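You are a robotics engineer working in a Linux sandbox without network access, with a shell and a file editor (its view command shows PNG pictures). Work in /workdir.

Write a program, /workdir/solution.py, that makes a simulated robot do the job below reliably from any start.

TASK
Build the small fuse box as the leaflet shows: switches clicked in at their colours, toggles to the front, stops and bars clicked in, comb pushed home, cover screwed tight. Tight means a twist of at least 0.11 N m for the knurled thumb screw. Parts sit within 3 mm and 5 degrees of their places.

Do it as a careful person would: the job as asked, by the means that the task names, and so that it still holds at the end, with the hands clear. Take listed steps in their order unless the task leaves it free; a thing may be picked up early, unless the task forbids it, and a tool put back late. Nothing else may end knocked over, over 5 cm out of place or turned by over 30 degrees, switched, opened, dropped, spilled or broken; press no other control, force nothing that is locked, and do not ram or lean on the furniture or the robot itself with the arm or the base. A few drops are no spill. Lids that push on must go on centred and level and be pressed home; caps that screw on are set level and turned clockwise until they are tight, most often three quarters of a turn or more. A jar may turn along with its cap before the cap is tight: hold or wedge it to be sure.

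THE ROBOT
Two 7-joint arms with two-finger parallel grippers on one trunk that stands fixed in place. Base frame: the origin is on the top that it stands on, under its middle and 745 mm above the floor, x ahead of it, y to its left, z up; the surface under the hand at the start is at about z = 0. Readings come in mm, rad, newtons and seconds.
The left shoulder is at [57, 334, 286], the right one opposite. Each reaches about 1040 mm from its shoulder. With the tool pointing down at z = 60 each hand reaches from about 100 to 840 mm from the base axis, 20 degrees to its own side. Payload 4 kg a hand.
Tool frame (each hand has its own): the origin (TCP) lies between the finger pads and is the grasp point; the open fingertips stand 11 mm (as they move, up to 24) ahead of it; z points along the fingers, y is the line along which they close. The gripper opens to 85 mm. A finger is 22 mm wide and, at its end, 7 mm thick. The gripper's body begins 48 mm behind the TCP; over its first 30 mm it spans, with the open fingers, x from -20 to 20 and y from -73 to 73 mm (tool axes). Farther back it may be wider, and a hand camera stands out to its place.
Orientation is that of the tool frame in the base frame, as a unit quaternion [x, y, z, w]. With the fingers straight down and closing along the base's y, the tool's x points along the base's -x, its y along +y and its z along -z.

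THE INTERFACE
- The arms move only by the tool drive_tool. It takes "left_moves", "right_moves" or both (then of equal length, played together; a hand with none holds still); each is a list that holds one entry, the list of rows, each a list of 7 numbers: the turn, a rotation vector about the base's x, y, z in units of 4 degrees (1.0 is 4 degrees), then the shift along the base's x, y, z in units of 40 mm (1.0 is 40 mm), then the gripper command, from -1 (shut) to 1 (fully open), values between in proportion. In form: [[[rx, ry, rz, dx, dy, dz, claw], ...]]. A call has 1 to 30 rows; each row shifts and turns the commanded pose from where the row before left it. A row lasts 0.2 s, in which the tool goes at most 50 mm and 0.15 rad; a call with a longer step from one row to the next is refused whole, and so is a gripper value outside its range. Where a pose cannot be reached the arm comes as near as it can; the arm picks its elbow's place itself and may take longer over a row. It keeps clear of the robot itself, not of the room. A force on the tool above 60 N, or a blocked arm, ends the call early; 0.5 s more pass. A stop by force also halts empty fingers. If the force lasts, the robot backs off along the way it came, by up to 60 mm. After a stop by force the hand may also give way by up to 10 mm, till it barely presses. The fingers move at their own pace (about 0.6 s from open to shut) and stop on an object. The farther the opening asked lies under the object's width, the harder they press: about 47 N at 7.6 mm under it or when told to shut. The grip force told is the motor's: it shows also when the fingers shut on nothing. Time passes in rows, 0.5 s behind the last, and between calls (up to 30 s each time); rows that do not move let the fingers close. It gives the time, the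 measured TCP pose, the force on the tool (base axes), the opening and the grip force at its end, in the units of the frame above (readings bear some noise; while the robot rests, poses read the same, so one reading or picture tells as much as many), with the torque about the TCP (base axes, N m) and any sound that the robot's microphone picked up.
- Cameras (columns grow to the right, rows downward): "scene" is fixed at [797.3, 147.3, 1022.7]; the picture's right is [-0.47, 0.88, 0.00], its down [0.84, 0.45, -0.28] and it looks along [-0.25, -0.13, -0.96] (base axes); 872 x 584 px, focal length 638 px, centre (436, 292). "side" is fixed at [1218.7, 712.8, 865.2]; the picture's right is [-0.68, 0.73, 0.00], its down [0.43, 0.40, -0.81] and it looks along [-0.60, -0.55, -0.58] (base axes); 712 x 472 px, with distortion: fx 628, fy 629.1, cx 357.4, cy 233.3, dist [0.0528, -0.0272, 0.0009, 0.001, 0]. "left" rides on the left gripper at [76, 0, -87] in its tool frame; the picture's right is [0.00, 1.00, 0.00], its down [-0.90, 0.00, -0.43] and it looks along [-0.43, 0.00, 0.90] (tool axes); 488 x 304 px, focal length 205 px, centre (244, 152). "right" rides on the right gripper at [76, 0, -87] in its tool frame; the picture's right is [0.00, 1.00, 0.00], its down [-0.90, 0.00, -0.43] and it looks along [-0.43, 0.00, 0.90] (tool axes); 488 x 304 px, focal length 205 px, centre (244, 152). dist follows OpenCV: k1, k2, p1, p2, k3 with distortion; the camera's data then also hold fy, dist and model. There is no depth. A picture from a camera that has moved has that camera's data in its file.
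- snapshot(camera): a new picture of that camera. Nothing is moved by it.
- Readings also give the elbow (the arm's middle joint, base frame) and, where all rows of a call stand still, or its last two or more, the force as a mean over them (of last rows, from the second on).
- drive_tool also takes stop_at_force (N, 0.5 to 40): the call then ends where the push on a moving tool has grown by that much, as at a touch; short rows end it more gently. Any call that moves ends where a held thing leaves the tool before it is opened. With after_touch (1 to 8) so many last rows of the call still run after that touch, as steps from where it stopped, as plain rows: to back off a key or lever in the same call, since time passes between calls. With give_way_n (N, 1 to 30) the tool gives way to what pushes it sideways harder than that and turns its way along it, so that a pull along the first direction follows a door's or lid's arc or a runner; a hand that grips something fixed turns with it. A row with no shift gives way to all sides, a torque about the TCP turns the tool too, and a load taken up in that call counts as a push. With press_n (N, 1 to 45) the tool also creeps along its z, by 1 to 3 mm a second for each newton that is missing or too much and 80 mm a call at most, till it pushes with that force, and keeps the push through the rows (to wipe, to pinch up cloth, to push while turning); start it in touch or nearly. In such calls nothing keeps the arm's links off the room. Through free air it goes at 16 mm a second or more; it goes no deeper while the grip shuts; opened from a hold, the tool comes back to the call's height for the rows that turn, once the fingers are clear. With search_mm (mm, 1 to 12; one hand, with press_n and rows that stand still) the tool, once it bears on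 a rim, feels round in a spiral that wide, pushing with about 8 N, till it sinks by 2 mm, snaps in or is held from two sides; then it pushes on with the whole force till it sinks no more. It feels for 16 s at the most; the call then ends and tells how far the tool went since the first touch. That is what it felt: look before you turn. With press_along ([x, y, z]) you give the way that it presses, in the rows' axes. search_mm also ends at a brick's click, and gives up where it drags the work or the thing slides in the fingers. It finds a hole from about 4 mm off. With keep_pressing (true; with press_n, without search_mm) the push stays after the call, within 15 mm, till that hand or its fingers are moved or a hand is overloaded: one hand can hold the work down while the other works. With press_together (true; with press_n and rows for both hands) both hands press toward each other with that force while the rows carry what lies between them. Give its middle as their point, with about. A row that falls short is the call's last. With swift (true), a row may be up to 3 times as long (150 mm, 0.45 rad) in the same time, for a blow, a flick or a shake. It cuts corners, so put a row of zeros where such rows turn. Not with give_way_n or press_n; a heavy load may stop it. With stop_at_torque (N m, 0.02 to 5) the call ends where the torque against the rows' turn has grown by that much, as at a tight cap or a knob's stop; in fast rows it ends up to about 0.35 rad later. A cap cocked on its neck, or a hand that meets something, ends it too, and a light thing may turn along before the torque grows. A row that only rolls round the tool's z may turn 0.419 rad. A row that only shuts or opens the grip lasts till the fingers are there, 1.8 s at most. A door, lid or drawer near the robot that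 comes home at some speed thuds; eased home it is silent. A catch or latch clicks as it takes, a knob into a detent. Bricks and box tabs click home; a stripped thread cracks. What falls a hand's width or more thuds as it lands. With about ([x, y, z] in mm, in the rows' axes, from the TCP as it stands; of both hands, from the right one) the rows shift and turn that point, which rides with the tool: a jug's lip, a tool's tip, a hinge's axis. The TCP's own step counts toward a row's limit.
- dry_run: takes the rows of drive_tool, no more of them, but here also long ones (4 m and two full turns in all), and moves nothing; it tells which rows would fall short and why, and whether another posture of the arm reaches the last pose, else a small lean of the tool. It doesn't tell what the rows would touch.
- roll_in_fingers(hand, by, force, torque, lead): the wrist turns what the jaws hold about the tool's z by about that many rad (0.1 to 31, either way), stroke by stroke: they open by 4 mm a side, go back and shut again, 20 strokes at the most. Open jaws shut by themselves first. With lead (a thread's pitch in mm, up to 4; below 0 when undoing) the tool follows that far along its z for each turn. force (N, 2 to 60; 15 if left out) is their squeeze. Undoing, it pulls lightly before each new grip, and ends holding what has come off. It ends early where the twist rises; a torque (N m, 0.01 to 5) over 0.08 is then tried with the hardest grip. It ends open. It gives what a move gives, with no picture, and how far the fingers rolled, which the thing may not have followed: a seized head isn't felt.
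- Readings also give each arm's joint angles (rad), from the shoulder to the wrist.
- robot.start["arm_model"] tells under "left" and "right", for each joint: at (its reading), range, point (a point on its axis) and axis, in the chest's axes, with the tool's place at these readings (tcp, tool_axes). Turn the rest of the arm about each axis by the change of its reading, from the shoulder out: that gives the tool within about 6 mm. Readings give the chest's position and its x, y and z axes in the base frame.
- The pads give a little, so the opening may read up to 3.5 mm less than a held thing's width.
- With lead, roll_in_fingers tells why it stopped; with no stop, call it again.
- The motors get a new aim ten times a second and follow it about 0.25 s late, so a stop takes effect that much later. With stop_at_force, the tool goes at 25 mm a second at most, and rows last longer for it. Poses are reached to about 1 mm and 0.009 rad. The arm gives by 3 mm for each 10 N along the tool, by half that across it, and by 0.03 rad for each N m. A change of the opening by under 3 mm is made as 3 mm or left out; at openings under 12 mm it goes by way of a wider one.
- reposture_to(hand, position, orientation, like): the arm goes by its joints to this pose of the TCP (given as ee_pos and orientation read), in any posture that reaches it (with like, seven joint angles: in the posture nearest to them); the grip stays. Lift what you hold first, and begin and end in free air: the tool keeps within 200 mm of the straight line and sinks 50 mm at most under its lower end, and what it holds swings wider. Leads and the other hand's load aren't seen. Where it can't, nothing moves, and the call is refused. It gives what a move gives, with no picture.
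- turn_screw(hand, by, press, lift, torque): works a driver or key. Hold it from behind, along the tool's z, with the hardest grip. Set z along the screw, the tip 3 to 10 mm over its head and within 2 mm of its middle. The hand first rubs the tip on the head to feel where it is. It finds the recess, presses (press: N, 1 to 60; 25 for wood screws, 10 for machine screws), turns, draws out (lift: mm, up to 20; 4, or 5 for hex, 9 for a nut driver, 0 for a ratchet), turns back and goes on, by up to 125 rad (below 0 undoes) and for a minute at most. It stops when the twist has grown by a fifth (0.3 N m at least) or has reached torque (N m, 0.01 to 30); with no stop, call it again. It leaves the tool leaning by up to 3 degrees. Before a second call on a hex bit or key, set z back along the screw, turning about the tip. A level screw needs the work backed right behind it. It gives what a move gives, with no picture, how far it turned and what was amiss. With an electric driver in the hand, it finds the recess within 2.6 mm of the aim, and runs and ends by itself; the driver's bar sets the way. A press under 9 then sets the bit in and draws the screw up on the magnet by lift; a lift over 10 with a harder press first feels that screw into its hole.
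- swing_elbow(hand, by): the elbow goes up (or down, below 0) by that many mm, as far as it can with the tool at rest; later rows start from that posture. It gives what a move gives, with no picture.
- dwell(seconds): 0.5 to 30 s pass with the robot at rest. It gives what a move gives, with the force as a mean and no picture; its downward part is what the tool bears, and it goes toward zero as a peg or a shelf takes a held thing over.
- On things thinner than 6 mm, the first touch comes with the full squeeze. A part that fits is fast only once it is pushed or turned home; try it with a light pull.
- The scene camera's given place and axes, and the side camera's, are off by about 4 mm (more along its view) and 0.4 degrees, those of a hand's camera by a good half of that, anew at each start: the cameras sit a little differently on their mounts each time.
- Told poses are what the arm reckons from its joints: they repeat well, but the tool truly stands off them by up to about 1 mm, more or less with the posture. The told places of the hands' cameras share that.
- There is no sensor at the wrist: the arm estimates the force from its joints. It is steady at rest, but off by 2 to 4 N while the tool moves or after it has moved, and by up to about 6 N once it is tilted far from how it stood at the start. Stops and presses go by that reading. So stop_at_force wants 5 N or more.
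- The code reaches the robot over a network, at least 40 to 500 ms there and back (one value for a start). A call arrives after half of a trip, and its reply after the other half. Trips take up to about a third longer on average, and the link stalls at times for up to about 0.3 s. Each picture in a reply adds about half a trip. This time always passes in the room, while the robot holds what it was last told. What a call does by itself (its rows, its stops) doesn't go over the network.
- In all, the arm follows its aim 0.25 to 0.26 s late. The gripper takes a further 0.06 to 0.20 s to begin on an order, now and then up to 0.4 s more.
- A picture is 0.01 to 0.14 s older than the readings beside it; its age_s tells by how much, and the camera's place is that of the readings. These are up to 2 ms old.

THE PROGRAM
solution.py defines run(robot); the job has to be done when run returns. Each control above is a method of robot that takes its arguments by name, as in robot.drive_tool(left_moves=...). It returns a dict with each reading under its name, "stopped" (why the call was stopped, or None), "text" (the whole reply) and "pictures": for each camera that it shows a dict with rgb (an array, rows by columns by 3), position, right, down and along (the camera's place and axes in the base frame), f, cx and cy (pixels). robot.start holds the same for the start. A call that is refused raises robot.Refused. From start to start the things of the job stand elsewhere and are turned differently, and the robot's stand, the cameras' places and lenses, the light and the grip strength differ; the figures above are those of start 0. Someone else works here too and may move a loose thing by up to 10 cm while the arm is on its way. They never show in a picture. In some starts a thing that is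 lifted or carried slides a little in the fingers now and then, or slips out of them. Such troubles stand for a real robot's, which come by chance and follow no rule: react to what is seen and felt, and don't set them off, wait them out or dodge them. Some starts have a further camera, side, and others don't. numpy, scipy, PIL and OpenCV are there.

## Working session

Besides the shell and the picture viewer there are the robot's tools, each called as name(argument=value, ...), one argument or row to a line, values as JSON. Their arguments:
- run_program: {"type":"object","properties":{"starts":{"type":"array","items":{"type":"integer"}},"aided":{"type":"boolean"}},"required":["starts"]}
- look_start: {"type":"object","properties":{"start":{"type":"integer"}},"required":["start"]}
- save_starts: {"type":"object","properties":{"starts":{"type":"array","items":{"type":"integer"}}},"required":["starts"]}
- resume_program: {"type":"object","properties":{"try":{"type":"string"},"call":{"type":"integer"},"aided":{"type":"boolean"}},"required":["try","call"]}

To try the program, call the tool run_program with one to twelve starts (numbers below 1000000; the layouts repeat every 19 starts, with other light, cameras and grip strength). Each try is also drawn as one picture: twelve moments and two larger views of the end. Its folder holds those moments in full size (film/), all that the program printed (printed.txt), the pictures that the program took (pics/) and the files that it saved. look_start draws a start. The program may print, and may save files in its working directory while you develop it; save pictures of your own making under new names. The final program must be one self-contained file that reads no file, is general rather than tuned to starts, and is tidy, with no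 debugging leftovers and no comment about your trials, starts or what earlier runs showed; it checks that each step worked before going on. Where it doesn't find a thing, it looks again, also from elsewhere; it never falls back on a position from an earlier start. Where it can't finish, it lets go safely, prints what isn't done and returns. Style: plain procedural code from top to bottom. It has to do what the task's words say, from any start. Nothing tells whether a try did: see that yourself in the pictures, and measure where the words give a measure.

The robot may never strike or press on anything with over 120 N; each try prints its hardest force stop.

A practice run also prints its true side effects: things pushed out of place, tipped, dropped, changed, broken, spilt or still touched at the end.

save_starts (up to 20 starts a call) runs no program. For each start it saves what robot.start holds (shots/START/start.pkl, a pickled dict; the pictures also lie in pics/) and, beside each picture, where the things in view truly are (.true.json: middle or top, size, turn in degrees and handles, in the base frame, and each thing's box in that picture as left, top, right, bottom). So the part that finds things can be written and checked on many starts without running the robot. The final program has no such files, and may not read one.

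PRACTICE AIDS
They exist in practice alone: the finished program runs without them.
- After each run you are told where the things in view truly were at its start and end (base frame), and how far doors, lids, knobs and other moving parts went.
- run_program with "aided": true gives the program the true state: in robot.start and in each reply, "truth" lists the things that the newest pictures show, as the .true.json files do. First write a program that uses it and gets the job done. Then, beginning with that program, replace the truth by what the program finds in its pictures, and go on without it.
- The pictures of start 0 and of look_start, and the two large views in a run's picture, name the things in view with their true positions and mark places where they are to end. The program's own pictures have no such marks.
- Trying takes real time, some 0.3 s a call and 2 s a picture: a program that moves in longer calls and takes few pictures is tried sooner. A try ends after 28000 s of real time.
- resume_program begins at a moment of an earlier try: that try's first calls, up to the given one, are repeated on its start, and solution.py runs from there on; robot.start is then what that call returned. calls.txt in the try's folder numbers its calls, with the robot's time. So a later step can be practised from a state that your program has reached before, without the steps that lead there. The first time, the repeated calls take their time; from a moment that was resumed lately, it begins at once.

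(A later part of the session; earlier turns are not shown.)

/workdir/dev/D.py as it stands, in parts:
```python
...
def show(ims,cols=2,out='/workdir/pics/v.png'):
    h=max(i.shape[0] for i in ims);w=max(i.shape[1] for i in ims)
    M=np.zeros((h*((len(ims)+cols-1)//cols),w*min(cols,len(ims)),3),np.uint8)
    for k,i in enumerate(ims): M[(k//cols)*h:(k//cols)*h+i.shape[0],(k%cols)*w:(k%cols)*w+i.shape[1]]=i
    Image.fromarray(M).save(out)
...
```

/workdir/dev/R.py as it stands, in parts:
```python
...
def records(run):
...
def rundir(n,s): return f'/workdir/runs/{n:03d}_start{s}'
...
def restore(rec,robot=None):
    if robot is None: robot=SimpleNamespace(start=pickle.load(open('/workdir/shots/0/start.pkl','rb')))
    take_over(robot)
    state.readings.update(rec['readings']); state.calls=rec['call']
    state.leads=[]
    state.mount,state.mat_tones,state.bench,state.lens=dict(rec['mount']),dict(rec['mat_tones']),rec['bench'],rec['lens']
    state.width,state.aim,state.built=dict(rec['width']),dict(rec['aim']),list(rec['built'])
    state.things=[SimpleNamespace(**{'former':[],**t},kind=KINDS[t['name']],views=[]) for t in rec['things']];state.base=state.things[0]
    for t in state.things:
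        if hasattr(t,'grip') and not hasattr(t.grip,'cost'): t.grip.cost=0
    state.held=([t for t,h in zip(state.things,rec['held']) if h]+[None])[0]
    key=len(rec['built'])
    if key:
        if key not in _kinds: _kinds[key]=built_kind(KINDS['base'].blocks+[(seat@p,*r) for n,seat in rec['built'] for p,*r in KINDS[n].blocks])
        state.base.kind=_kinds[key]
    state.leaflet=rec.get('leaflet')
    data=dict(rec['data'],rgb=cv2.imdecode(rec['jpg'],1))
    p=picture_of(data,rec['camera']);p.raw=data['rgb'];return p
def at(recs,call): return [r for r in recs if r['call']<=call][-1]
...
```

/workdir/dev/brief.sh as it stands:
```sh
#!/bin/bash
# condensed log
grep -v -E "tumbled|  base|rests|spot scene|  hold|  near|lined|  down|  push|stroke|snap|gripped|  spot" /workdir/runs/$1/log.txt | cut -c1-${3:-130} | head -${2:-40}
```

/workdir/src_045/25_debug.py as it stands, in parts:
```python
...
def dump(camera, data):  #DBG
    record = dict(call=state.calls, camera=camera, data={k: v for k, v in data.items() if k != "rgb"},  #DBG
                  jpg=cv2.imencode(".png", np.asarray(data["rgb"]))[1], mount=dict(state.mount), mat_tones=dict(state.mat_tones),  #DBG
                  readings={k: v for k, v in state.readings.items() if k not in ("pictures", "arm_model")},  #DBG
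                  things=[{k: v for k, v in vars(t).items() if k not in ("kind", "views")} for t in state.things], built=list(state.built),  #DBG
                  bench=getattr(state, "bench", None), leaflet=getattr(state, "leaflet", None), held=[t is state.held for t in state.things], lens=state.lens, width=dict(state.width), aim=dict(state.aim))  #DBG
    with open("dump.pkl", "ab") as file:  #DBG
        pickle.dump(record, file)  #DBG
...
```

```bash
cd /workdir/dev; cat > t48.py <<'EOF'
from R import *
import L,sys
def rs(run,s,call):
    recs=records(rundir(run,s));return [r for r in recs if r['call']<=call and r['camera']!='scene'][-3:],recs
out=[]
for run,s,call,name,place in eval(sys.argv[1]):
    r3,recs=rs(run,s,call)
    pickle.dump((name,np.array(place,float),r3),open(f'cases/{run}_{s}_{call}.pkl','wb'))
EOF
dev=1; dev/brief.sh 2>/dev/null; cd ..; dev/brief.sh 046_start107 900 135 | awk -F'[][ ]' '$2>=983 && $2<=1200' | grep -v "REFUSED\|out of reach\|STRAIGHT" | head -50; cd dev; python t48.py "[(46,110,191,'dark switch',(417,-45,187)),(46,110,221,'dark switch',(361,-60,5)),(46,104,1176,'screw',(602,92,22)),(46,107,1001,'end stop',(375,28,168))]"; sed -i "s/{'former':\[\],\*\*t}/{'former':[],'clarity':0.0,**t}/" R.py; python t40.py a 46_
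```

```text
[983 2036] DROPPED end stop [375.1,28.2,168.] kit [72.7,38.2,156.7] []
[989 2046] survey: missing ['holder', 'holder']
[989 2046]   face grips 2664 0 inf
[989 2046] no plan 1
[1001 2079] inspect [276.6,13.5,8.9] ['end stop'] 3
[1001 2079]   face grips 2664 0 inf
[1001 2079] no plan 1
[1001 2079] drag ('left', array([276.80645531,  14.23999841,  41.20427685]), array([-5.000000e+01,  6.123234e-15,  0.000000e+00]))
[1008 2102]   * drive_tool stopped in row 1 (left hand): the force on the tool changed by as much as was asked; the c [] 
[1023 2138] inspect [276.8,14.2,10.5] ['end stop'] 3
[1023 2138]   face grips 2664 0 inf
[1023 2138] no plan 1
[1028 2154] survey: missing ['holder', 'holder']
[1028 2154]   face grips 2664 0 inf
[1028 2154] no plan 1
[1038 2186] inspect [276.1,14.2,8.9] ['end stop'] 3
[1038 2186]   face grips 2664 0 inf
[1038 2186] no plan 1
[1038 2186] drag ('left', array([276.04868644,  14.99910832,  40.5264494 ]), array([-5.000000e+01,  6.123234e-15,  0.000000e+00]))
[1045 2208]   * drive_tool stopped in row 1 (left hand): the force on the tool changed by as much as was asked; the c [] 
[1062 2247] inspect [276.,15.,10.2] ['end stop'] 3
[1062 2247]   face grips 2664 0 inf
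[1062 2247] no plan 1
[1067 2263] survey: missing ['holder', 'holder']
[1067 2263]   face grips 2664 0 inf
[1067 2263] no plan 1
[1079 2297] inspect [276.,14.3,8.9] ['end stop'] 3
[1079 2297]   face grips 2664 0 inf
[1079 2297] no plan 1
[1079 2297] drag ('left', array([275.99587555,  15.16637009,  40.42242627]), array([-5.000000e+01,  6.123234e-15,  0.000000e+00]))
[1103 2359] inspect [276.,15.2,10.1] ['end stop'] 3
[1103 2359] plan left cost 7.76 grip 48 False tool [203.3,21.8,142.7] -98.69 lean 0.08
[1108 2372]   askew [203.,20.2,8.9] share 0.91
[1108 2372] plan left cost 7.42 grip 48 False tool [203.,20.2,142.7] -99.09 lean 0.08
[1136 2432] inspect [201.9,19.9,8.9] ['end stop'] 3
[1136 2432] plan left cost 8.20 grip 48 False tool [209.3,20.2,142.7] -99.59 lean 0.08
[1140 2444]   askew [208.7,18.9,8.9] share 0.83
[1140 2444] plan left cost 8.00 grip 48 False tool [208.7,18.9,142.7] -99.34 lean 0.08
[1164 2498] inspect [208.7,18.9,8.9] ['end stop'] 3
[1164 2498] plan left cost 8.88 grip 48 False tool [208.,12.2,145.2] -99.37 lean 20.00
[1169 2510]   askew [208.6,18.3,8.9] share 0.76
[1169 2510] plan left cost 8.66 grip 48 False tool [207.3,10.4,145.2] -99.51 lean 20.00
[1195 2566] inspect [208.6,18.3,8.9] ['end stop'] 3
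[1195 2566]   face grips 2664 73 8.55
[1195 2566] plan left cost 8.55 grip 48.00 False tool [207.9,11.9,143.3] -99.49 lean 0.08
[1200 2583]   askew [208.7,18.5,8.9] share 0.90
[1200 2583]   face grips 2664 77 8.18
[1200 2583] plan left cost 8.18 grip 48.00 False tool [210.1,26.8,139.3] -99.49 lean 0.08
46_104_1176 screw [603.  88.  17.] [ 0.  -0.9  0.5] 0.49 best 0.00  BETTER 4s
46_107_1001 end stop [277.  14.  11.] [-1.  -0.3  0. ] 0.87 best 0.00  BETTER 3s
46_110_191 dark swi - 0.00 best 0.00   19s
46_110_221 dark swi - 0.00 best 0.00   15s
```

```bash
cd /workdir; grep leaflet runs/046_start107/log.txt; awk -F'[][ ]' '$2>=1100 && $2<=1260' runs/046_start107/log.txt | grep "near\|gripped\|blocked\|\* drive" | cut -c1-120; cd dev; cat > t49.py <<'EOF'
from R import *
recs=records(rundir(46,107));ims=[]
for c in (581,989):
    r=at(recs,c);p=restore(r);ims.append(cv2.resize(p.raw,None,fx=0.75,fy=0.75))
for c in (1001,1108):
    r=at(recs,c);p=restore(r);ims.append(cv2.resize(p.raw,None,fx=1.34,fy=1.34))
show(ims,2)
EOF
python t49.py
```

```text
[3 8] leaflet [100.1,203.3] 1.00
[30 87] leaflet [99.5,203.7] 1.00
[1112 2382]   near [-1.1,-0.2,-0.] 0.36 share 0.55 wide 64
[1117 2390]   gripped 0.00 F [-1.6,2.4,10.] err [-0.4,-1.1,4.1]
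[1144 2455]   near [-0.7,-0.4,-0.] 0.47 share 0.50 wide 64
[1175 2522]   near [-1.4,-2.1,-0.1] 0.42 share 0.40 wide 57
[1206 2600]   near [1.3,-0.3,-0.] 0.26 share 0.56 wide 64.00
[1211 2607]   gripped 47.90 F [1.3,3.,0.8] err [-0.2,-0.2,0.2]
[1236 2664]   near [0.,-0.2,-0.1] 0.09 share 0.88 wide 64
[1241 2672]   gripped 47.90 F [0.4,3.1,1.2] err [-0.4,0.3,0.1]
```

View /workdir/pics/v.png

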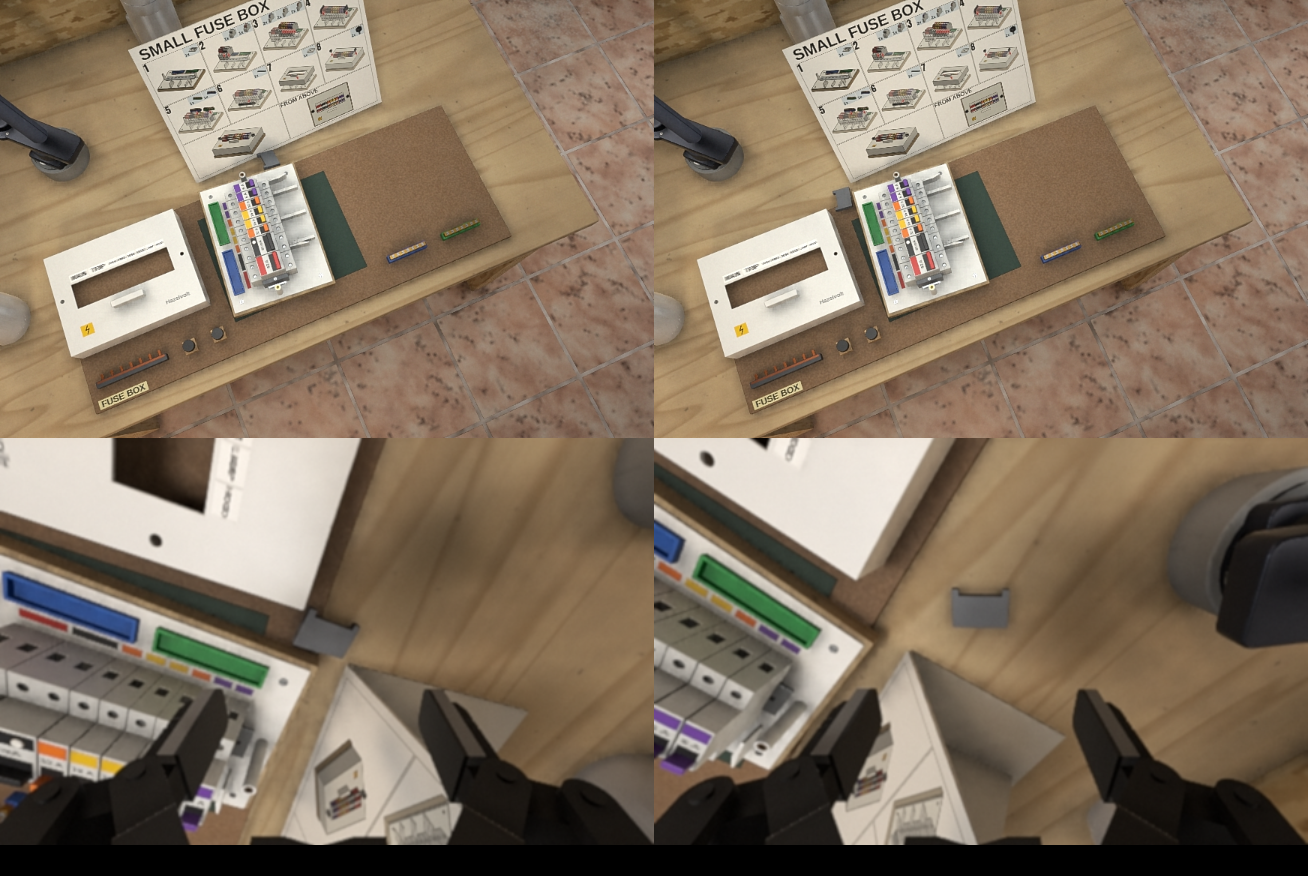

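```bash
cd /workdir && ls && wc -l src/*.py && cat dev/test.txt && ls runs | tail -20
```

```text
build.py
cam.py
dev
final_045.py
lay.py
log.txt
mont.py
pics
runs
shots
solution.py
src
src_023
src_024
src_034
src_036
src_042
src_045
start0
    10 src/00_head.py
    28 src/05_colours.py
    69 src/10_geometry.py
   168 src/20_arm.py
    16 src/25_debug.py
   170 src/30_shapes.py
   266 src/35_parts.py
   238 src/40_pictures.py
   357 src/45_finding.py
   258 src/50_planning.py
   229 src/60_handling.py
   315 src/65_fasten.py
    67 src/70_job.py
  2191 total
{'drop_way':0.1,'drop_seat':0.04}
037_start72
038_start58
039_start65
040_start72
041_start72
042_start58
043_start72
044_start72
045_start76
045_start78
045_start81
045_start92
046_start101
046_start104
046_start107
046_start108
046_start110
046_start113
046_start96
046_start98
```

```bash
cd /workdir && echo '{}' > dev/test.txt && cat src/00_head.py src/05_colours.py src/10_geometry.py src/20_arm.py src/25_debug.py
```

```text
"""Builds the small fuse box as its leaflet shows."""

import re
from functools import cache
from types import SimpleNamespace

import cv2
import numpy as np
from scipy.spatial.transform import Rotation

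# Colours of top faces, as logarithms relative to the mat: brightness, red over green, green over blue;
# then how much each of the three varies. Side faces are darker and paler.
# What is masked isn't looked at; a backdrop may have any colour.
PALETTE = {
    "mat": (0.0, 0.0, 0.0, 0.28, 0.04, 0.045),
    "pad": (-0.35, -0.43, -0.16, 0.28, 0.06, 0.04),
    "table": (0.45, -0.055, 0.02, 0.22, 0.04, 0.05),
    "white": (0.91, -0.2, -0.21, 0.25, 0.05, 0.05),
    "grey": (0.68, -0.19, -0.2, 0.27, 0.05, 0.05),
    "steel": (0.7, -0.22, -0.24, 0.35, 0.045, 0.045),
    "slate": (0.04, -0.19, -0.22, 0.27, 0.06, 0.06),
    "dark": (-0.3, -0.18, -0.22, 0.35, 0.06, 0.06),
    "red": (0.1, 0.75, -0.17, 0.3, 0.3, 0.07),
    "orange": (0.33, 0.33, 0.35, 0.3, 0.12, 0.28),
    "yellow": (0.48, -0.02, 0.8, 0.25, 0.06, 0.38),
    "purple": (0.25, 0.1, -0.78, 0.27, 0.11, 0.2),
    "blue": (0.05, -0.5, -0.72, 0.33, 0.15, 0.15),
    "green": (-0.02, -0.8, 0.25, 0.33, 0.22, 0.14),
    "brass": (0.3, -0.06, 0.2, 0.5, 0.1, 0.28),
    "copper": (0.25, 0.22, 0.13, 0.5, 0.11, 0.15),
    "wood": (0.35, -0.04, 0.04, 0.33, 0.06, 0.08),
    "mask": (-0.8, -0.12, -0.15, 0.5, 0.08, 0.08),
    "backdrop": (0.5, -0.12, -0.12, 0.5, 0.08, 0.08),
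}
COLOURS = list(PALETTE)
TONES = np.float32(list(PALETTE.values()))
TONES = np.float32([*TONES, *(TONES * [1, 0.8, 0.8, 1.1, 1, 1] - [0.48, 0, 0, 0, 0, 0])])
MAT, TABLE, MASK, BACKDROP = map(COLOURS.index, ("mat", "table", "mask", "backdrop"))
# ---------------------------------------------------------------- geometry

def turn(vector):
    """Rotation matrix of a rotation vector."""
    return cv2.Rodrigues(np.asarray(vector, float).reshape(3, 1))[0]


def turn_vector(matrix):
    return Rotation.from_matrix(matrix[:3, :3]).as_rotvec()


def pose_of(matrix=None, place=(0, 0, 0)):
    pose = np.eye(4)
    if matrix is not None:
        pose[:3, :3] = matrix
    pose[:3, 3] = place
    return pose


def shift(x=0.0, y=0.0, z=0.0):
    return pose_of(None, (x, y, z))


def about_x(degrees):
    return pose_of(turn([np.radians(degrees), 0, 0]))


def about_y(degrees):
    return pose_of(turn([0, np.radians(degrees), 0]))


def about_z(degrees):
    return pose_of(turn([0, 0, np.radians(degrees)]))


def inverse(pose):
    back = pose[:3, :3].T
    return pose_of(back, -back @ pose[:3, 3])


def apply(pose, points):
    return np.asarray(points, float) @ pose[:3, :3].T + pose[:3, 3]


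def unit(vector):
    return vector / np.maximum(np.linalg.norm(vector, axis=-1, keepdims=True), 1e-12)


def placed(pose, place):
    """The same orientation at another place."""
    return pose_of(pose[:3, :3], place)


def raised(pose, height):
    """The same pose at another height."""
    return placed(pose, (pose[0, 3], pose[1, 3], height))


def gap_between(a, b):
    """Distance in mm and angle in degrees between two poses."""
    angle = np.linalg.norm(turn_vector(a[:3, :3] @ b[:3, :3].T))
    return np.linalg.norm(a[:3, 3] - b[:3, 3]), np.degrees(angle)


def heading(vector):
    return np.degrees(np.arctan2(vector[1], vector[0]))


POINT_DOWN = about_y(180)
# ---------------------------------------------------------------- the arms

HANDS = ("left", "right")
OPEN = 85.0

state = SimpleNamespace()
state.calls = 0  #DBG


class Dropped(Exception):
    """The held thing has slipped out of the fingers."""


def log(*words):  #DBG
    text = " ".join(f"{word:.2f}" if isinstance(word, (float, np.floating)) else np.array2string(word, precision=1, suppress_small=True, separator=",").replace(" ", "") if isinstance(word, np.ndarray) else str(word) for word in words)  #DBG
    open("log.txt", "a").write(f"[{state.calls} {state.readings['clock']:.0f}] {text}\n")  #DBG
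#DBG
#DBG
def command(name, **arguments):
    """One call of the robot; its readings are kept."""
    state.calls += 1  #DBG
    reply = getattr(state.robot, name)(**arguments)
    if reply.get("stopped") or "heard" in reply["text"] or "out of reach" in reply["text"]: log("  *", name, str(reply.get("stopped"))[:90], re.findall(r"heard: (.*)", reply["text"]), "out of reach" * ("out of reach" in reply["text"]))  #DBG
    state.readings.update(reply)
    state.heard += re.findall(r"heard: (.*)", reply["text"])
    return reply


def tool(hand):
    matrix = Rotation.from_quat(state.readings[hand + "_orientation"]).as_matrix()
    return pose_of(matrix, state.readings[hand + "_ee_pos"])


def joints(hand):
    return np.array(state.readings[hand + "_joint angles"])


def force(hand):
    return np.array(state.readings[hand + "_wrist_force"])


def opening(hand):
    return state.readings[hand + "_grip_width"]


def other(hand):
    return "left" if hand == "right" else "right"


def check_grip(hand):
    if state.held and state.held.hand == hand and (opening(hand) < 1.5 or "left the tool" in state.readings["text"]):
        raise Dropped


def chain(hand, angles):
    """Tool pose, joint points and joint axes of an arm at these joint angles."""
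    model = state.arms[hand]
    matrix, offset = np.eye(3), model.chest
    points, axes = [], []
    for point, axis, change in zip(model.point, unit(model.axis), angles - model.at):
        points.append(matrix @ point + offset)
        axes.append(matrix @ axis)
        matrix = matrix @ turn(axis * change)
        offset = points[-1] - matrix @ point
    return pose_of(matrix @ model.tool_axes.T, matrix @ model.tcp + offset), np.array(points), np.array(axes)


def posture_for(hand, goal):
    """Joint angles for a tool pose with the elbow at its highest, and their strain (0 easy, over 1 at a limit)."""
    model = state.arms[hand]
    upper, fore, last = model.lengths
    wrist = goal[:3, 3] - last * goal[:3, 2] - model.shoulder
    bend = (wrist @ wrist - upper ** 2 - fore ** 2) / (2 * upper * fore)
    if abs(bend) > 0.975:
        return None, np.inf
    bend, swing = np.arccos(bend), np.arctan2(wrist[1], wrist[0])
    lift = np.arctan2(np.hypot(*wrist[:2]), wrist[2]) - np.arctan2(fore * np.sin(bend), upper + fore * np.cos(bend))
    rest = (turn([0, 0, swing]) @ turn([0, lift + bend, 0])).T @ goal[:3, :3] @ model.upright.T
    side = 1 if rest[0, 2] > 0 else -1
    angles = model.signs * [swing, lift, 0, bend, np.arctan2(side * rest[1, 2], side * rest[0, 2]),
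                            side * np.arccos(np.clip(rest[2, 2], -1, 1)),
                            np.arctan2(side * rest[2, 1], -side * rest[2, 0])]
    room = np.minimum(angles - model.range[:, 0], model.range[:, 1] - angles)
    tight = np.r_[1 - room / 0.3, 1 - (bend - 0.25) / 0.4, 1 - abs(angles[5]) / 0.4]
    return angles, np.maximum(tight, 0).sum() + (np.inf if room.min() < 0.04 else 0)


def between(start, goal, step=45.0):
    """Poses on the straight way to the goal, a row apart."""
    rotation, way = turn_vector(goal @ inverse(start)), goal[:3, 3] - start[:3, 3]
    count = int(max(np.linalg.norm(way) / step, np.linalg.norm(rotation) / 0.14)) + 1
    return [pose_of(turn(rotation * part) @ start[:3, :3], start[:3, 3] + way * part)
            for part in np.arange(1, count + 1) / count]


def drive(hand, poses, width=None, **options):
    """Play the poses as rows. Gives the last reply."""
    if width is not None:
        state.width[hand] = width
    claw = float(np.clip(2 * state.width[hand] / OPEN - 1, -1, 1))
    for first in range(0, len(poses), 30):
        rows, last = [], state.aim[hand]
        for pose in poses[first:first + 30]:
            rotation = np.degrees(turn_vector(pose @ inverse(last))) / 4
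            rows.append([*map(float, rotation), *map(float, (pose[:3, 3] - last[:3, 3]) / 40), claw])
            last = pose
        reply = command("drive_tool", **{hand + "_moves": [rows]}, **options)
        cut_short = reply["stopped"] or "out of reach" in reply["text"]
        state.aim[hand] = tool(hand) if cut_short else last
        check_grip(hand)
        if cut_short:
            break
    return reply


def move(hand, *goals, width=None, step=45.0, **options):
    """Go straight from one goal to the next."""
    starts = [state.aim[hand], *goals]
    return drive(hand, [pose for start, goal in zip(starts, goals) for pose in between(start, goal, step)],
                 width, **options)


def settle(hand, goal, width=None, step=45.0):
    """Go to a goal in free air and take out what the arm stands off its aim."""
    move(hand, goal, width=width, step=step)
    for _ in range(2):
        distance, angle = gap_between(tool(hand), goal)
        if distance < 0.5 and angle < 0.3:
            break
        state.aim[hand] = tool(hand)
        move(hand, goal)
    return gap_between(tool(hand), goal)[0] < 2.5


def set_fingers(hand, width):
    return drive(hand, [state.aim[hand]], width)


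def reposture(hand, goal):
    """Go by the joints to a pose, in shorter legs where a way is refused. False where it can't be done."""
    start, end, done, leg = joints(hand), posture_for(hand, goal)[0], 0.0, 1.0
    while end is not None and done < 1 and leg > 0.05:
        part = min(done + leg, 1)
        angles = start + part * (end - start)
        pose = goal if part == 1 else chain(hand, angles)[0]
        try:
            command("reposture_to", hand=hand, position=pose[:3, 3].tolist(), like=angles.tolist(),
                    orientation=Rotation.from_matrix(pose[:3, :3]).as_quat().tolist())
            done = part
        except state.robot.Refused:
            state.calls -= 1; log("REFUSED", done, part)  #DBG
            leg = (part - done) / 2
        state.aim[hand] = tool(hand)
        check_grip(hand)
    return done == 1


def take_over(robot):
    start = robot.start
    state.robot, state.readings, state.heard, state.held, state.arms = robot, dict(start), [], None, {}
    for hand in HANDS:
        model = SimpleNamespace(**{key: np.array(value, float) for key, value in start["arm_model"][hand].items()})
        model.chest, state.arms[hand] = np.array(start["chest position"], float), model
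        pose, points, axes = chain(hand, np.zeros(7))
        model.shoulder, model.upright = np.r_[points[0, :2], points[1, 2]], pose[:3, :3]
        model.lengths, model.signs = np.diff(np.r_[points[1::2, 2], pose[2, 3]]), np.sign(axes.sum(axis=1))
    state.aim = {hand: tool(hand) for hand in HANDS}
    state.width = {hand: OPEN for hand in HANDS}
import os, pickle, time, resource  #DBG
#DBG
#DBG
def dump(camera, data):  #DBG
    record = dict(call=state.calls, camera=camera, data={k: v for k, v in data.items() if k != "rgb"},  #DBG
                  jpg=cv2.imencode(".png", np.asarray(data["rgb"]))[1], mount=dict(state.mount), mat_tones=dict(state.mat_tones),  #DBG
                  readings={k: v for k, v in state.readings.items() if k not in ("pictures", "arm_model")},  #DBG
                  things=[{k: v for k, v in vars(t).items() if k not in ("kind", "views")} for t in state.things], built=list(state.built),  #DBG
                  bench=getattr(state, "bench", None), leaflet=getattr(state, "leaflet", None), held=[t is state.held for t in state.things], lens=state.lens, width=dict(state.width), aim=dict(state.aim))  #DBG
    with open("dump.pkl", "ab") as file:  #DBG
        pickle.dump(record, file)  #DBG
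#DBG
#DBG
state.built = []  #DBG
TEST = eval(open("/workdir/dev/test.txt").read())  #DBG
CHANCE = np.random.default_rng(int(time.time() * 1000) % 100000 + os.getpid())  #DBG
```

```bash
cd /workdir && cat src/30_shapes.py src/35_parts.py
```

```text
# ---------------------------------------------------------------- shapes made of blocks

MAP_ORIGIN = np.array([200, 900])


def block(colour, x, y, z, frame=None, is_round=False):
    """A box between the given bounds, or the upright cylinder that fills them."""
    bounds = np.array([x, y, z], float)
    pose = shift(*bounds.mean(axis=1))
    return (pose if frame is None else frame @ pose), np.abs(bounds[:, 1] - bounds[:, 0]) / 2, is_round, colour


def disc(colour, x, y, radius, z, frame=None):
    return block(colour, (x - radius, x + radius), (y - radius, y + radius), z, frame, True)


def span(middle, width):
    return middle - width / 2, middle + width / 2


def shape_of(blocks):
    poses, halves, rounds, colours = zip(*blocks)
    return SimpleNamespace(poses=np.array(poses), halves=np.array(halves), rounds=np.array(rounds),
                           colours=np.array([COLOURS.index(colour) for colour in colours]))


def joined(items):
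    """One shape in the base frame from (shape, pose) pairs."""
    return SimpleNamespace(poses=np.concatenate([pose @ shape.poses for shape, pose in items]),
                           halves=np.concatenate([shape.halves for shape, _ in items]),
                           rounds=np.concatenate([shape.rounds for shape, _ in items]),
                           colours=np.concatenate([shape.colours for shape, _ in items]))


def cast(shape, eye, rays):
    """Distance, block number (-1 for none) and surface normal of what each unit ray hits first."""
    offsets = shape.poses[:, :3, 3] - eye
    aside = (offsets ** 2).sum(axis=1)[:, None] - (offsets @ rays.T) ** 2
    blocks, numbers = np.nonzero(aside < (shape.halves ** 2).sum(axis=1)[:, None])
    axes, halves, rounds = shape.poses[blocks, :3, :3], shape.halves[blocks], shape.rounds[blocks]
    start = np.einsum("bi,bij->bj", -offsets, shape.poses[:, :3, :3])[blocks]
    way = np.einsum("pi,pij->pj", rays[numbers], axes) + 1e-12
    enter = (-np.sign(way) * halves - start) / way
    leave = (np.sign(way) * halves - start) / way
    flat = (way[:, :2] ** 2).sum(axis=1)
    nearest = -(start[:, :2] * way[:, :2]).sum(axis=1) / flat
    chord = nearest ** 2 - ((start[:, :2] ** 2).sum(axis=1) - halves[:, 0] ** 2) / flat
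    chord = np.sign(chord) * np.sqrt(np.abs(chord))
    enter[rounds, :2], leave[rounds, :2] = (nearest - chord)[rounds, None], (nearest + chord)[rounds, None]
    depth = enter.max(axis=1)
    hits = np.flatnonzero((depth < leave.min(axis=1)) & (depth > 0))
    hits = hits[np.argsort(-depth[hits])]
    side = enter[hits].argmax(axis=1)
    facing = -np.eye(3)[side] * np.sign(way[hits])
    curved = rounds[hits] & (side < 2)
    facing[curved] = unit((start[hits] + way[hits] * depth[hits, None])[curved] * [1, 1, 0])
    distance, found, normals = np.full(len(rays), 1e6), np.full(len(rays), -1), np.zeros((len(rays), 3))
    distance[numbers[hits]], found[numbers[hits]] = depth[hits], blocks[hits]
    normals[numbers[hits]] = np.einsum("pij,pj->pi", axes[hits], facing)
    return distance, found, normals


def spread(length, spacing):
    """Evenly spread places between -1 and 1 on a stretch of this length."""
    count = max(1, int(round(length / spacing)))
    return (np.arange(count) + 0.5) * 2 / count - 1


def edge_points(shape, eye, spacing):
    """Points on all edges and outlines of the blocks, seen or not: places, directions, block numbers."""
    places, directions, numbers = [], [], []
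    for number, (pose, half, is_round) in enumerate(zip(shape.poses, shape.halves, shape.rounds)):
        lines, points, tangents = [], [], []
        if is_round:
            angles = np.pi * spread(max(2 * np.pi * half[0], 8 * spacing), spacing)
            ring = np.c_[np.cos(angles), np.sin(angles), 0 * angles]
            for level in (1, -1) if half[2] > 0.5 else (1,):
                points.append((ring + [0, 0, level]) * half)
                tangents.append(np.cross([0, 0, 1], ring))
            seen_from = apply(inverse(pose), eye)
            aside = np.arccos(min(1, half[0] / np.hypot(*seen_from[:2])))
            for angle in np.radians(heading(seen_from)) + np.array([aside, -aside]):
                lines.append((2, np.array([np.cos(angle), np.sin(angle), 0])))
        else:
            signs = [(1, -1) if size > 0.5 else (1,) for size in half]
            lines = [(axis, np.roll([0, a, b], axis)) for axis in range(3)
                     for a in signs[(axis + 1) % 3] for b in signs[(axis + 2) % 3]]
        for axis, corner in lines:
            if half[axis] > 0.4 * spacing:
                along = spread(2 * half[axis], spacing)[:, None] * np.eye(3)[axis]
                points.append((corner + along) * half)
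                tangents.append(0 * along + np.eye(3)[axis])
        if points:
            places.append(apply(pose, np.concatenate(points)))
            directions.append(np.concatenate(tangents) @ pose[:3, :3].T)
            numbers.append(np.full(len(places[-1]), number))
    return np.concatenate(places), np.concatenate(directions), np.concatenate(numbers)


def surface_points(shape, count):
    """About so many points spread over the outside: places, normals, the area each stands for, colours."""
    faces = []
    for pose, half, is_round, colour in zip(shape.poses, shape.halves, shape.rounds, shape.colours):
        for axis in (2,) if is_round else range(3):
            area = (np.pi if is_round else 4) * half.prod() / half[axis]
            faces += [(area, pose, half, is_round, colour, axis, side) for side in (1, -1)]
        if is_round:
            faces.append((4 * np.pi * half[0] * half[2], pose, half, True, colour, 0, 0))
    share, columns = sum(face[0] for face in faces) / count, []
    for area, pose, half, is_round, colour, axis, side in faces:
        if area < 0.1 * share:
            continue
        number = int(area / share) + 1
        even, mixed = spread(number, 1), (np.arange(number) * 1.236068 + 1) % 2 - 1
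        if is_round:
            ring = np.c_[np.cos(np.pi * mixed), np.sin(np.pi * mixed), 0 * even]
            normals = 0 * ring + [0, 0, side] if side else ring
            points = normals + (ring * np.sqrt((even[:, None] + 1) / 2) if side else np.outer(even, [0, 0, 1]))
        else:
            normals = np.tile(side * np.eye(3)[axis], (number, 1))
            points = normals.copy()
            points[:, [k for k in np.argsort(-half) if k != axis]] = np.c_[even, mixed]
        columns.append((apply(pose, points * half), normals @ pose[:3, :3].T, np.full(number, area / number),
                        np.full(number, colour)))
    places, normals, areas, colours = map(np.concatenate, zip(*columns))
    outside = ~within(shape, places + 0.05 * normals)
    return SimpleNamespace(places=places[outside], normals=normals[outside], areas=areas[outside],
                           colours=colours[outside])


def within(shape, points, margin=0.0):
    """Which points lie in the shape, or no farther than the margin from it."""
    local = np.abs((points - shape.poses[:, None, :3, 3]) @ shape.poses[:, :3, :3])
    local[shape.rounds, :, 0] = np.linalg.norm(local[shape.rounds, :, :2], axis=2)
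    return (local < shape.halves[:, None] + margin).all(axis=2).any(axis=0)


def corners(shape):
    signs = np.indices((2, 2, 2)).reshape(3, -1).T * 2 - 1
    return np.concatenate([apply(pose, signs * half) for pose, half in zip(shape.poses, shape.halves)])


def outline_points(shape, spacing):
    """Points that stand for the shape when it is tested for room."""
    edges = edge_points(shape, np.array([1e4, 0, 0]), spacing)[0]
    return np.r_[edges, surface_points(shape, len(edges) // 2).places]


def height_map(items, margin=0):
    """How high the (shape, pose) pairs stand at each square millimetre, widened by the margin."""
    image = np.zeros((1800, 1400), np.float32)
    shape = joined(items)
    outlines = corners(shape).reshape(-1, 8, 3)
    for number in np.flatnonzero(shape.rounds & (shape.poses[:, 2, 2] > 0.99)):
        ring = [about_z(45 * corner)[:3, 0] * 1.05 + [0, 0, 1] for corner in range(8)]
        outlines[number] = apply(shape.poses[number], ring * shape.halves[number])
    for outline in outlines[np.argsort(outlines[:, :, 2].max(axis=1))]:
        hull = cv2.convexHull(np.int32(16 * (outline[:, :2] + MAP_ORIGIN)))
        cv2.fillConvexPoly(image, hull, outline[:, 2].max(), shift=4)
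    return cv2.dilate(image, cv2.getStructuringElement(cv2.MORPH_ELLIPSE, (2 * margin + 1, 2 * margin + 1)))


def height_at(image, points):
    columns, rows = np.int32(points[:, :2] + MAP_ORIGIN + 0.5).T
    return image.take(rows * image.shape[1] + columns, mode="clip")


def clearance(image, points):
    """How far the points stay over a height map."""
    return (points[:, 2] - height_at(image, points)).min()
# ---------------------------------------------------------------- the kit (mm; y to the back, z up from the foot)

TABLE_TOP, MAT_TOP, PAD_TOP = 5.0, 9.0, 11.0
MAT_X, MAT_Y = 420.0, 155.0
PLATE_TOP, RAIL_TOP, RAIL_Y = 22.0, 29.5, 5.0
POST_X, POST_TOP = 113.2, 69.0
POCKET_X, POCKET_Y = 50.0, 76.0
RIB_TOP, COMB_X, COMB_Y, COMB_PUSH = 37.0, 27.0, -38.0, 20.0
NOTCH, SHOULDER, NOSE_TOP = 5.5, 44.0, 66.0
COVER_TOP, HANDLE_Y = 50.5, -39.0
COVER_DROP, SCREW_DROP, THREAD, FIRST_TURN = 20.0, 6.8, 5.2, 30
SWITCH_ROW = [("red", 36), ("dark", 36), ("orange", 18), ("yellow", 18), ("yellow", 18), ("orange", 18),
              ("purple", 18), ("purple", 18)]
SWITCH_X = np.cumsum([width for _, width in SWITCH_ROW]) - [width / 2 for _, width in SWITCH_ROW] - 90


def switch_blocks(colour, width):
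    side, top = span(0, width - 0.4), span(NOSE_TOP, 0.4)
    blocks = [block("grey", side, (-42.5, 42.5), (NOTCH, SHOULDER)),
              block("grey", side, (-42.5, -18.2), (0, NOTCH + 1)),
              block("grey", side, (18.2, 42.5), (0, NOTCH + 1)),
              block("grey", side, (-22.5, 22.5), (SHOULDER - 1, NOSE_TOP)),
              block(colour, span(0, width - 2.6), (10.2, 21.1), top),
              block("dark", span(0, width - 4.6), (-16.9, -0.9), top),
              block(colour, span(0, width - 5), (-15.8, -9.4), (NOSE_TOP, 74)),
              block(colour, span(0, width - 2.6), span(-22.5, 0.4), (48.6, 64.7))]
    for x in np.arange(9 - width / 2, width / 2, 18):
        for end in (1, -1):
            blocks.append(disc("slate", x, 33.1 * end, 3.3, span(SHOULDER, 0.2)))
            blocks.append(block("dark", span(x, 9), span(42.5 * end, 0.2), (17.4, 23.5)))
    return blocks


def stop_blocks():
    side = span(0, 7.8)
    return [block("slate", side, (-24, 24), (NOTCH, 34)),
            block("slate", side, (-24, -18.2), (0, NOTCH + 1)), block("slate", side, (18.2, 24), (0, NOTCH + 1))]


def bar_blocks(colour):
    return [block(colour, (-40, 40), (-7, 7), (0, 12)), block("brass", span(0, 74), span(0, 7.8), (11, 21.6))]


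def comb_blocks():
    return [block("slate", span(0, 131.6), (-11.5, 0.2), (0, 13.6)),
            block("copper", span(0, 127), (-4.3, -0.4), span(13.6, 0.6)),
            *[block("copper", span(18 * tooth, 4.3), (-1, 11.4), (6, 7.5)) for tooth in range(-3, 4)]]


def screw_blocks():
    return [disc("dark", 0, 0, 10.4, (16, 26)), disc("dark", 0, 0, 6, (12, 17)), disc("slate", 0, 0, 2.5, (0, 13))]


def holder_blocks():
    return [block("wood", (-12, 12), (-12, 12), (0, 11.8)), disc("dark", 0, 0, 2.8, span(11.8, 0.2))]


def cover_blocks():
    lid, wall, paint = (COVER_TOP - 2.5, COVER_TOP), (0, COVER_TOP), span(COVER_TOP, 0.2)
    blocks = [block("white", (-125, 125), (-95, RAIL_Y - 23.3), lid),
              block("white", (-125, 125), (RAIL_Y + 23.3, 95), lid),
              block("white", span(0, 59.5), span(HANDLE_Y, 11.5), (COVER_TOP - 1, 68)),
              block("yellow", (-96.2, -74.3), (-70.8, -51.4), paint)]
    for end in (1, -1):
        blocks += [block("white", (90.4 * end, 125 * end), (-95, 95), lid),
                   block("white", (122.5 * end, 125 * end), (-95, 95), wall),
                   block("white", (-125, 125), (92.5 * end, 95 * end), wall),
                   disc("dark", POST_X * end, RAIL_Y, 3.1, paint)]
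    return blocks


def base_blocks():
    paint, rim = span(PLATE_TOP, 0.2), (PLATE_TOP, 26.4)
    blocks = [block("wood", (-130, 130), (-99, 99), (0, 16.2)),
              block("white", span(0, 250.2), span(0, 190.2), (15, PLATE_TOP)),
              block("steel", span(0, 204.7), span(RAIL_Y, 34.9), (RAIL_TOP - 1.2, RAIL_TOP))]
    blocks += [block(colour, span(x, width - 3.4), (52.9, 59.3), paint)
               for x, (colour, width) in zip(SWITCH_X, SWITCH_ROW)]
    blocks += [block("dark", span(25 * slot, 13.7), span(RAIL_Y, 4.6), span(RAIL_TOP, 0.2))
               for slot in np.arange(-3.5, 4)]
    blocks += [block("white", span(x, 5.7), (-89, -39.5), (PLATE_TOP, RIB_TOP)) for x in (-35, 18, 71)]
    for colour, end in (("blue", -1), ("green", 1)):
        pocket = shift(POCKET_X * end, POCKET_Y)
        guide = shift(COMB_X + 68.5 * end, -39.6) @ about_z(4.7 * end)
        blocks += [block(colour, (-41, 41), (-8, 8), span(PLATE_TOP, 0.6), pocket),
                   block("white", span(0, 3.3), (-35.4, 0), (PLATE_TOP, 44.5), guide),
                   disc("white", POST_X * end, RAIL_Y, 5.9, (PLATE_TOP, POST_TOP)),
                   disc("brass", POST_X * end, RAIL_Y, 3.4, span(POST_TOP, 0.2))]
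        for side in (1, -1):
            blocks += [block(colour, (-43.5, 43.5), (7.6 * side, 10.3 * side), rim, pocket),
                       block(colour, (40.8 * side, 43.5 * side), (-10.3, 10.3), rim, pocket),
                       disc("steel", 108.2 * end, 77.2 * side, 3.7, span(PLATE_TOP, 0.6))]
    return blocks


def bench_blocks():
    """The mat, its pad and label, and the table top round it."""
    return [block("mat", (-MAT_X, MAT_X), (-MAT_Y, MAT_Y), (0, 4)), block("pad", (-135, 135), (-100, 115), (3, 6)),
            block("mask", (-414, -320), (-154, -133), (3, 4.2)),
            block("table", (-MAT_X - 30, MAT_X + 30), (-MAT_Y - 25, MAT_Y + 25), (-0.5, 0))]


def leaflet_blocks():
    """The leaflet, which leans back from its foot."""
    return [block("white", (-211, 211), (0, 303), (-1.5, 0), about_x(60))]


def easel_blocks():
    """The room that the leaflet and its stand take up, in steps."""
    heights = [*range(0, 60, 4), *range(60, 271, 15)]
    return [block("backdrop", (-215, 215), (0.58 * low + 1, 175), (low, high)) for low, high in zip(heights, heights[1:])]


def fingertip(width):
    """How far the fingertips stand ahead of the TCP at this opening."""
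    return np.sqrt(57.4 ** 2 - (width / 2 - 5.5) ** 2) - 32.8


def gripper_blocks(width, colour="dark"):
    """The hand in its tool frame."""
    tip, inner = fingertip(width), width / 2
    links = [([inner + 25, tip - 44], [58 + 0.12 * width, -66 - 0.3 * width], 14),
             ([inner + 8, tip - 46], [13, -80], 20)]
    blocks = [block(colour, (-20, 20), (-42, 42), (-105, -48))]
    for side in (about_z(0), about_z(180)):
        blocks += [block(colour, (-11, 11), (inner, inner + 7), (tip - 37, tip), side),
                   block(colour, (-9, 9), (inner + 6, inner + 13), (tip - 40, tip - 6), side),
                   block(colour, (-14, 14), (inner + 3, inner + 21), (tip - 52, tip - 36), side)]
        for start, end, across in links:
            way = np.subtract(end, start)
            link = side @ shift(0, *start) @ about_x(heading(way))
            blocks.append(block(colour, (-across, across), (-3, np.hypot(*way)), (-7, 7), link))
    return blocks


def wrist_blocks():
    """What stands behind the hand: the wrist, a plug and the camera."""
    return [disc("dark", 0, 0, 45, (-330, -102)), block("dark", (-56, -30), (-18, 18), (-124, -86)),
            block("dark", (35, 100), (-21, 21), (-128, -86))]


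def arm_blocks(hand):
    """An arm as it stands, roughly, in the base frame."""
    pose, points, _ = chain(hand, joints(hand))
    ends, blocks = [*points[1::2], pose[:3, 3]], []
    for start, end in zip(ends, ends[1:]):
        way = end - start
        frame = shift(*start) @ about_z(heading(way)) @ about_y(heading([way[2], np.hypot(*way[:2])]))
        blocks.append(disc("mask", 0, 0, 70, (-50, np.linalg.norm(way) + 30), frame))
    return blocks


def grip_of(pose, width, seats, cost=0.0):
    return SimpleNamespace(pose=pose, width=width, seats=seats, cost=cost)


def grips_at(place, closing, width, leans, seats=(), depth=8.0):
    """Ways to hold a thing with the fingertips down to this place, closing along this heading.

    The hand leans about that heading, either way; from the side it reaches so deep beyond the place.
    With the leans named in seats, the thing can be put into its seat.
    """
    grips = []
    for lean in sorted({side * lean for lean in leans for side in (1, -1)}):
        sine, cosine = np.sin(np.radians(lean)), np.cos(np.radians(lean))
        tips = shift(np.sign(lean) * (11 * abs(cosine) - depth) * (abs(lean) >= 30), 0, 11 * abs(sine)) @ about_y(lean)
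        pose = shift(*place) @ about_z(closing - 90) @ tips @ POINT_DOWN @ shift(z=-fingertip(width))
        grips += [grip_of(pose @ about_z(flip), width, abs(lean) in seats) for flip in (0, 180)]
    return grips


@cache
def face_grips(name):
    """All ways to pinch a thing by two opposite faces; the less of them the pads cover, the more a grip costs."""
    surface, grips = surface_points(KINDS[name].shape, 12000), []
    for closing in (np.eye(4), about_z(90), about_x(90)):
        for frame in [closing @ about_y(angle) for angle in range(0, 360, 15)]:
            (x, y, z), facing = apply(inverse(frame), surface.places).T, surface.normals @ frame[:3, 1]
            for aside in (x.max() + x.min() + (np.ptp(x) + 8) * spread(np.ptp(x), 7)) / 2:
                strip = np.abs(x - aside) < 11
                for tip in z[strip].min() + np.array([6, 10, 15, 22]):
                    pads = strip & (z < tip)
                    low, high = y[pads].min(), y[pads].max()
                    faces = pads & (facing < -0.9) & (y < low + 0.5), pads & (facing > 0.9) & (y > high - 0.5)
                    first, second = [set(zip(x[face] // 2.5, z[face] // 2.5)) for face in faces]
                    area, width = 6.25 * len(first & second), high - low
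                    if area > 45 and 4 < width < 81:
                        pose = frame @ shift(aside, (low + high) / 2, tip - fingertip(width))
                        grips += [grip_of(pose @ about_z(flip), width, False, 150 / area) for flip in (0, 180)]
    return grips


def kind_of(blocks, rests=(), period=360, step=4.0, points=700, grips=()):
    """A kind of thing: its shape, the ways it can rest (as poses of its middle), and the ways to hold it.

    Upright, it looks the same after a turn by the period. It is searched for at the given step.
    """
    shape = shape_of(blocks)
    low, high = corners(shape).min(axis=0), corners(shape).max(axis=0)
    middle = (low + high) / 2
    rests = [shift(z=np.abs(rest[2, :3]) @ (high - middle)) @ rest for rest in [np.eye(4), *rests]]
    surface = surface_points(shape, points)
    surface.areas *= np.where(np.isin(surface.colours, [COLOURS.index(colour) for colour, _ in SWITCH_ROW]), 2.5, 1)
    return SimpleNamespace(blocks=blocks, shape=shape, middle=middle, size=high - low, rests=rests, period=period,
                           step=step, surface=surface, grips=grips, big=high[0] - low[0] > 200,
                           outline=outline_points(shape, step))


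def built_kind(blocks):
    """The base with what is built on it; what lies hidden under something is left out of its looks."""
    kind = kind_of(blocks, [], 360, 10.0, 4000)
    tops = height_at(height_map([(kind.shape, np.eye(4))]), kind.surface.places + 2 * kind.surface.normals)
    kind.surface = SimpleNamespace(**{key: column[kind.surface.places[:, 2] > tops - 1]
                                      for key, column in vars(kind.surface).items()})
    return kind


def switch_kind(colour, width):
    grips = grips_at((0, 0, SHOULDER + 2.5), 90, 45, LEANS, [0], 7.2) + grips_at((0, 0, 30), 0, width - 0.4, LEANS)
    for aside in (4, -4) if width < 22 else ():
        grips += grips_at((aside, 0, SHOULDER + 2.5), 90, 45, [0], [0])
    return kind_of(switch_blocks(colour, width), [about_y(90), about_y(-90), about_x(90), about_x(-90)], grips=grips)


def stop_kind():
    grips = grips_at((0, 0, 14), 0, 7.8, LEANS + STEEP) + grips_at((0, 0, 6), 90, 48, LEANS[1:] + STEEP, depth=2.7)
    for aside in (9, -9):
        grips += grips_at((aside, 0, 18.5), 90, 48, [0], [0])
    return kind_of(stop_blocks(), [about_y(90), about_x(90), about_x(180)], 180, 3.0, grips=grips)


def bar_kind(colour):
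    grips = grips_at((0, 0, 13), 90, 7.8, LEANS[:3], [0]) + grips_at((0, 0, 1.3), 0, 80, LEANS + STEEP, depth=5.7)
    return kind_of(bar_blocks(colour), [about_x(90), about_x(180)], 180, grips=grips)


def comb_kind():
    grips = grips_at((0, -5.6, 8.5), 90, 11.8, LEANS[:3], [0]) + grips_at((0, -5.6, 2), 90, 11.8, LEANS[3:6])
    return kind_of(comb_blocks(), [about_x(90), about_x(180), about_y(90), about_y(-90)], grips=grips)


def cover_kind():
    grips = grips_at((0, HANDLE_Y + 3, COVER_TOP + 1.5), 0, 59.5, LEANS[:3], [0])
    for grip in grips:
        grip.seats &= grip.pose[1, 0] > 0  # only from this side does the camera see through the window
    grips += grips_at((0, HANDLE_Y, COVER_TOP + 1.5), 90, 11.5, LEANS[:3])
    return kind_of(cover_blocks(), [], 360, 10.0, 3000, grips)


def screw_kind():
    grips = grips_at((0, 0, 13), 0, 22, LEANS[:2], LEANS) + grips_at((0, 0, 9.5), 0, 22, LEANS[2:], LEANS[:6], 9)
    for lean in (122, 128, 135):
        sine, cosine = np.sin(np.radians(lean)), np.cos(np.radians(lean))
        grips += grips_at((0, 0, 25 - 22 * sine), 0, 22, [lean], depth=-22 * cosine - 2)
    return kind_of(screw_blocks(), [about_x(90), about_x(180)], FIRST_TURN, 3.0, 400, grips)


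LEANS, STEEP = [0, 20, 30, 38, 45, 52, 70, 90], [110, 122, 135]
WRIST_OUTLINE = outline_points(shape_of(wrist_blocks()), 8)
EASEL, PEDESTAL = shape_of(easel_blocks()), shape_of([disc("backdrop", 0, 0, 47, (0, 400))])
FLOOR = shape_of([block("backdrop", (-900, 900), (-900, -MAT_Y - 30), (-1, 0))])
KINDS = {"bench": kind_of(bench_blocks(), [], 180, 16.0, 5000), "base": kind_of(base_blocks(), [], 360, 10.0, 3000),
         "leaflet": kind_of(leaflet_blocks(), [], 360, 10.0, 1500),
         "holder": kind_of(holder_blocks(), [], 90, 3.0, 400), "end stop": stop_kind(), "blue bar": bar_kind("blue"),
         "green bar": bar_kind("green"), "comb": comb_kind(), "cover": cover_kind(), "screw": screw_kind(),
         **{colour + " switch": switch_kind(colour, width) for colour, width in SWITCH_ROW}}
```

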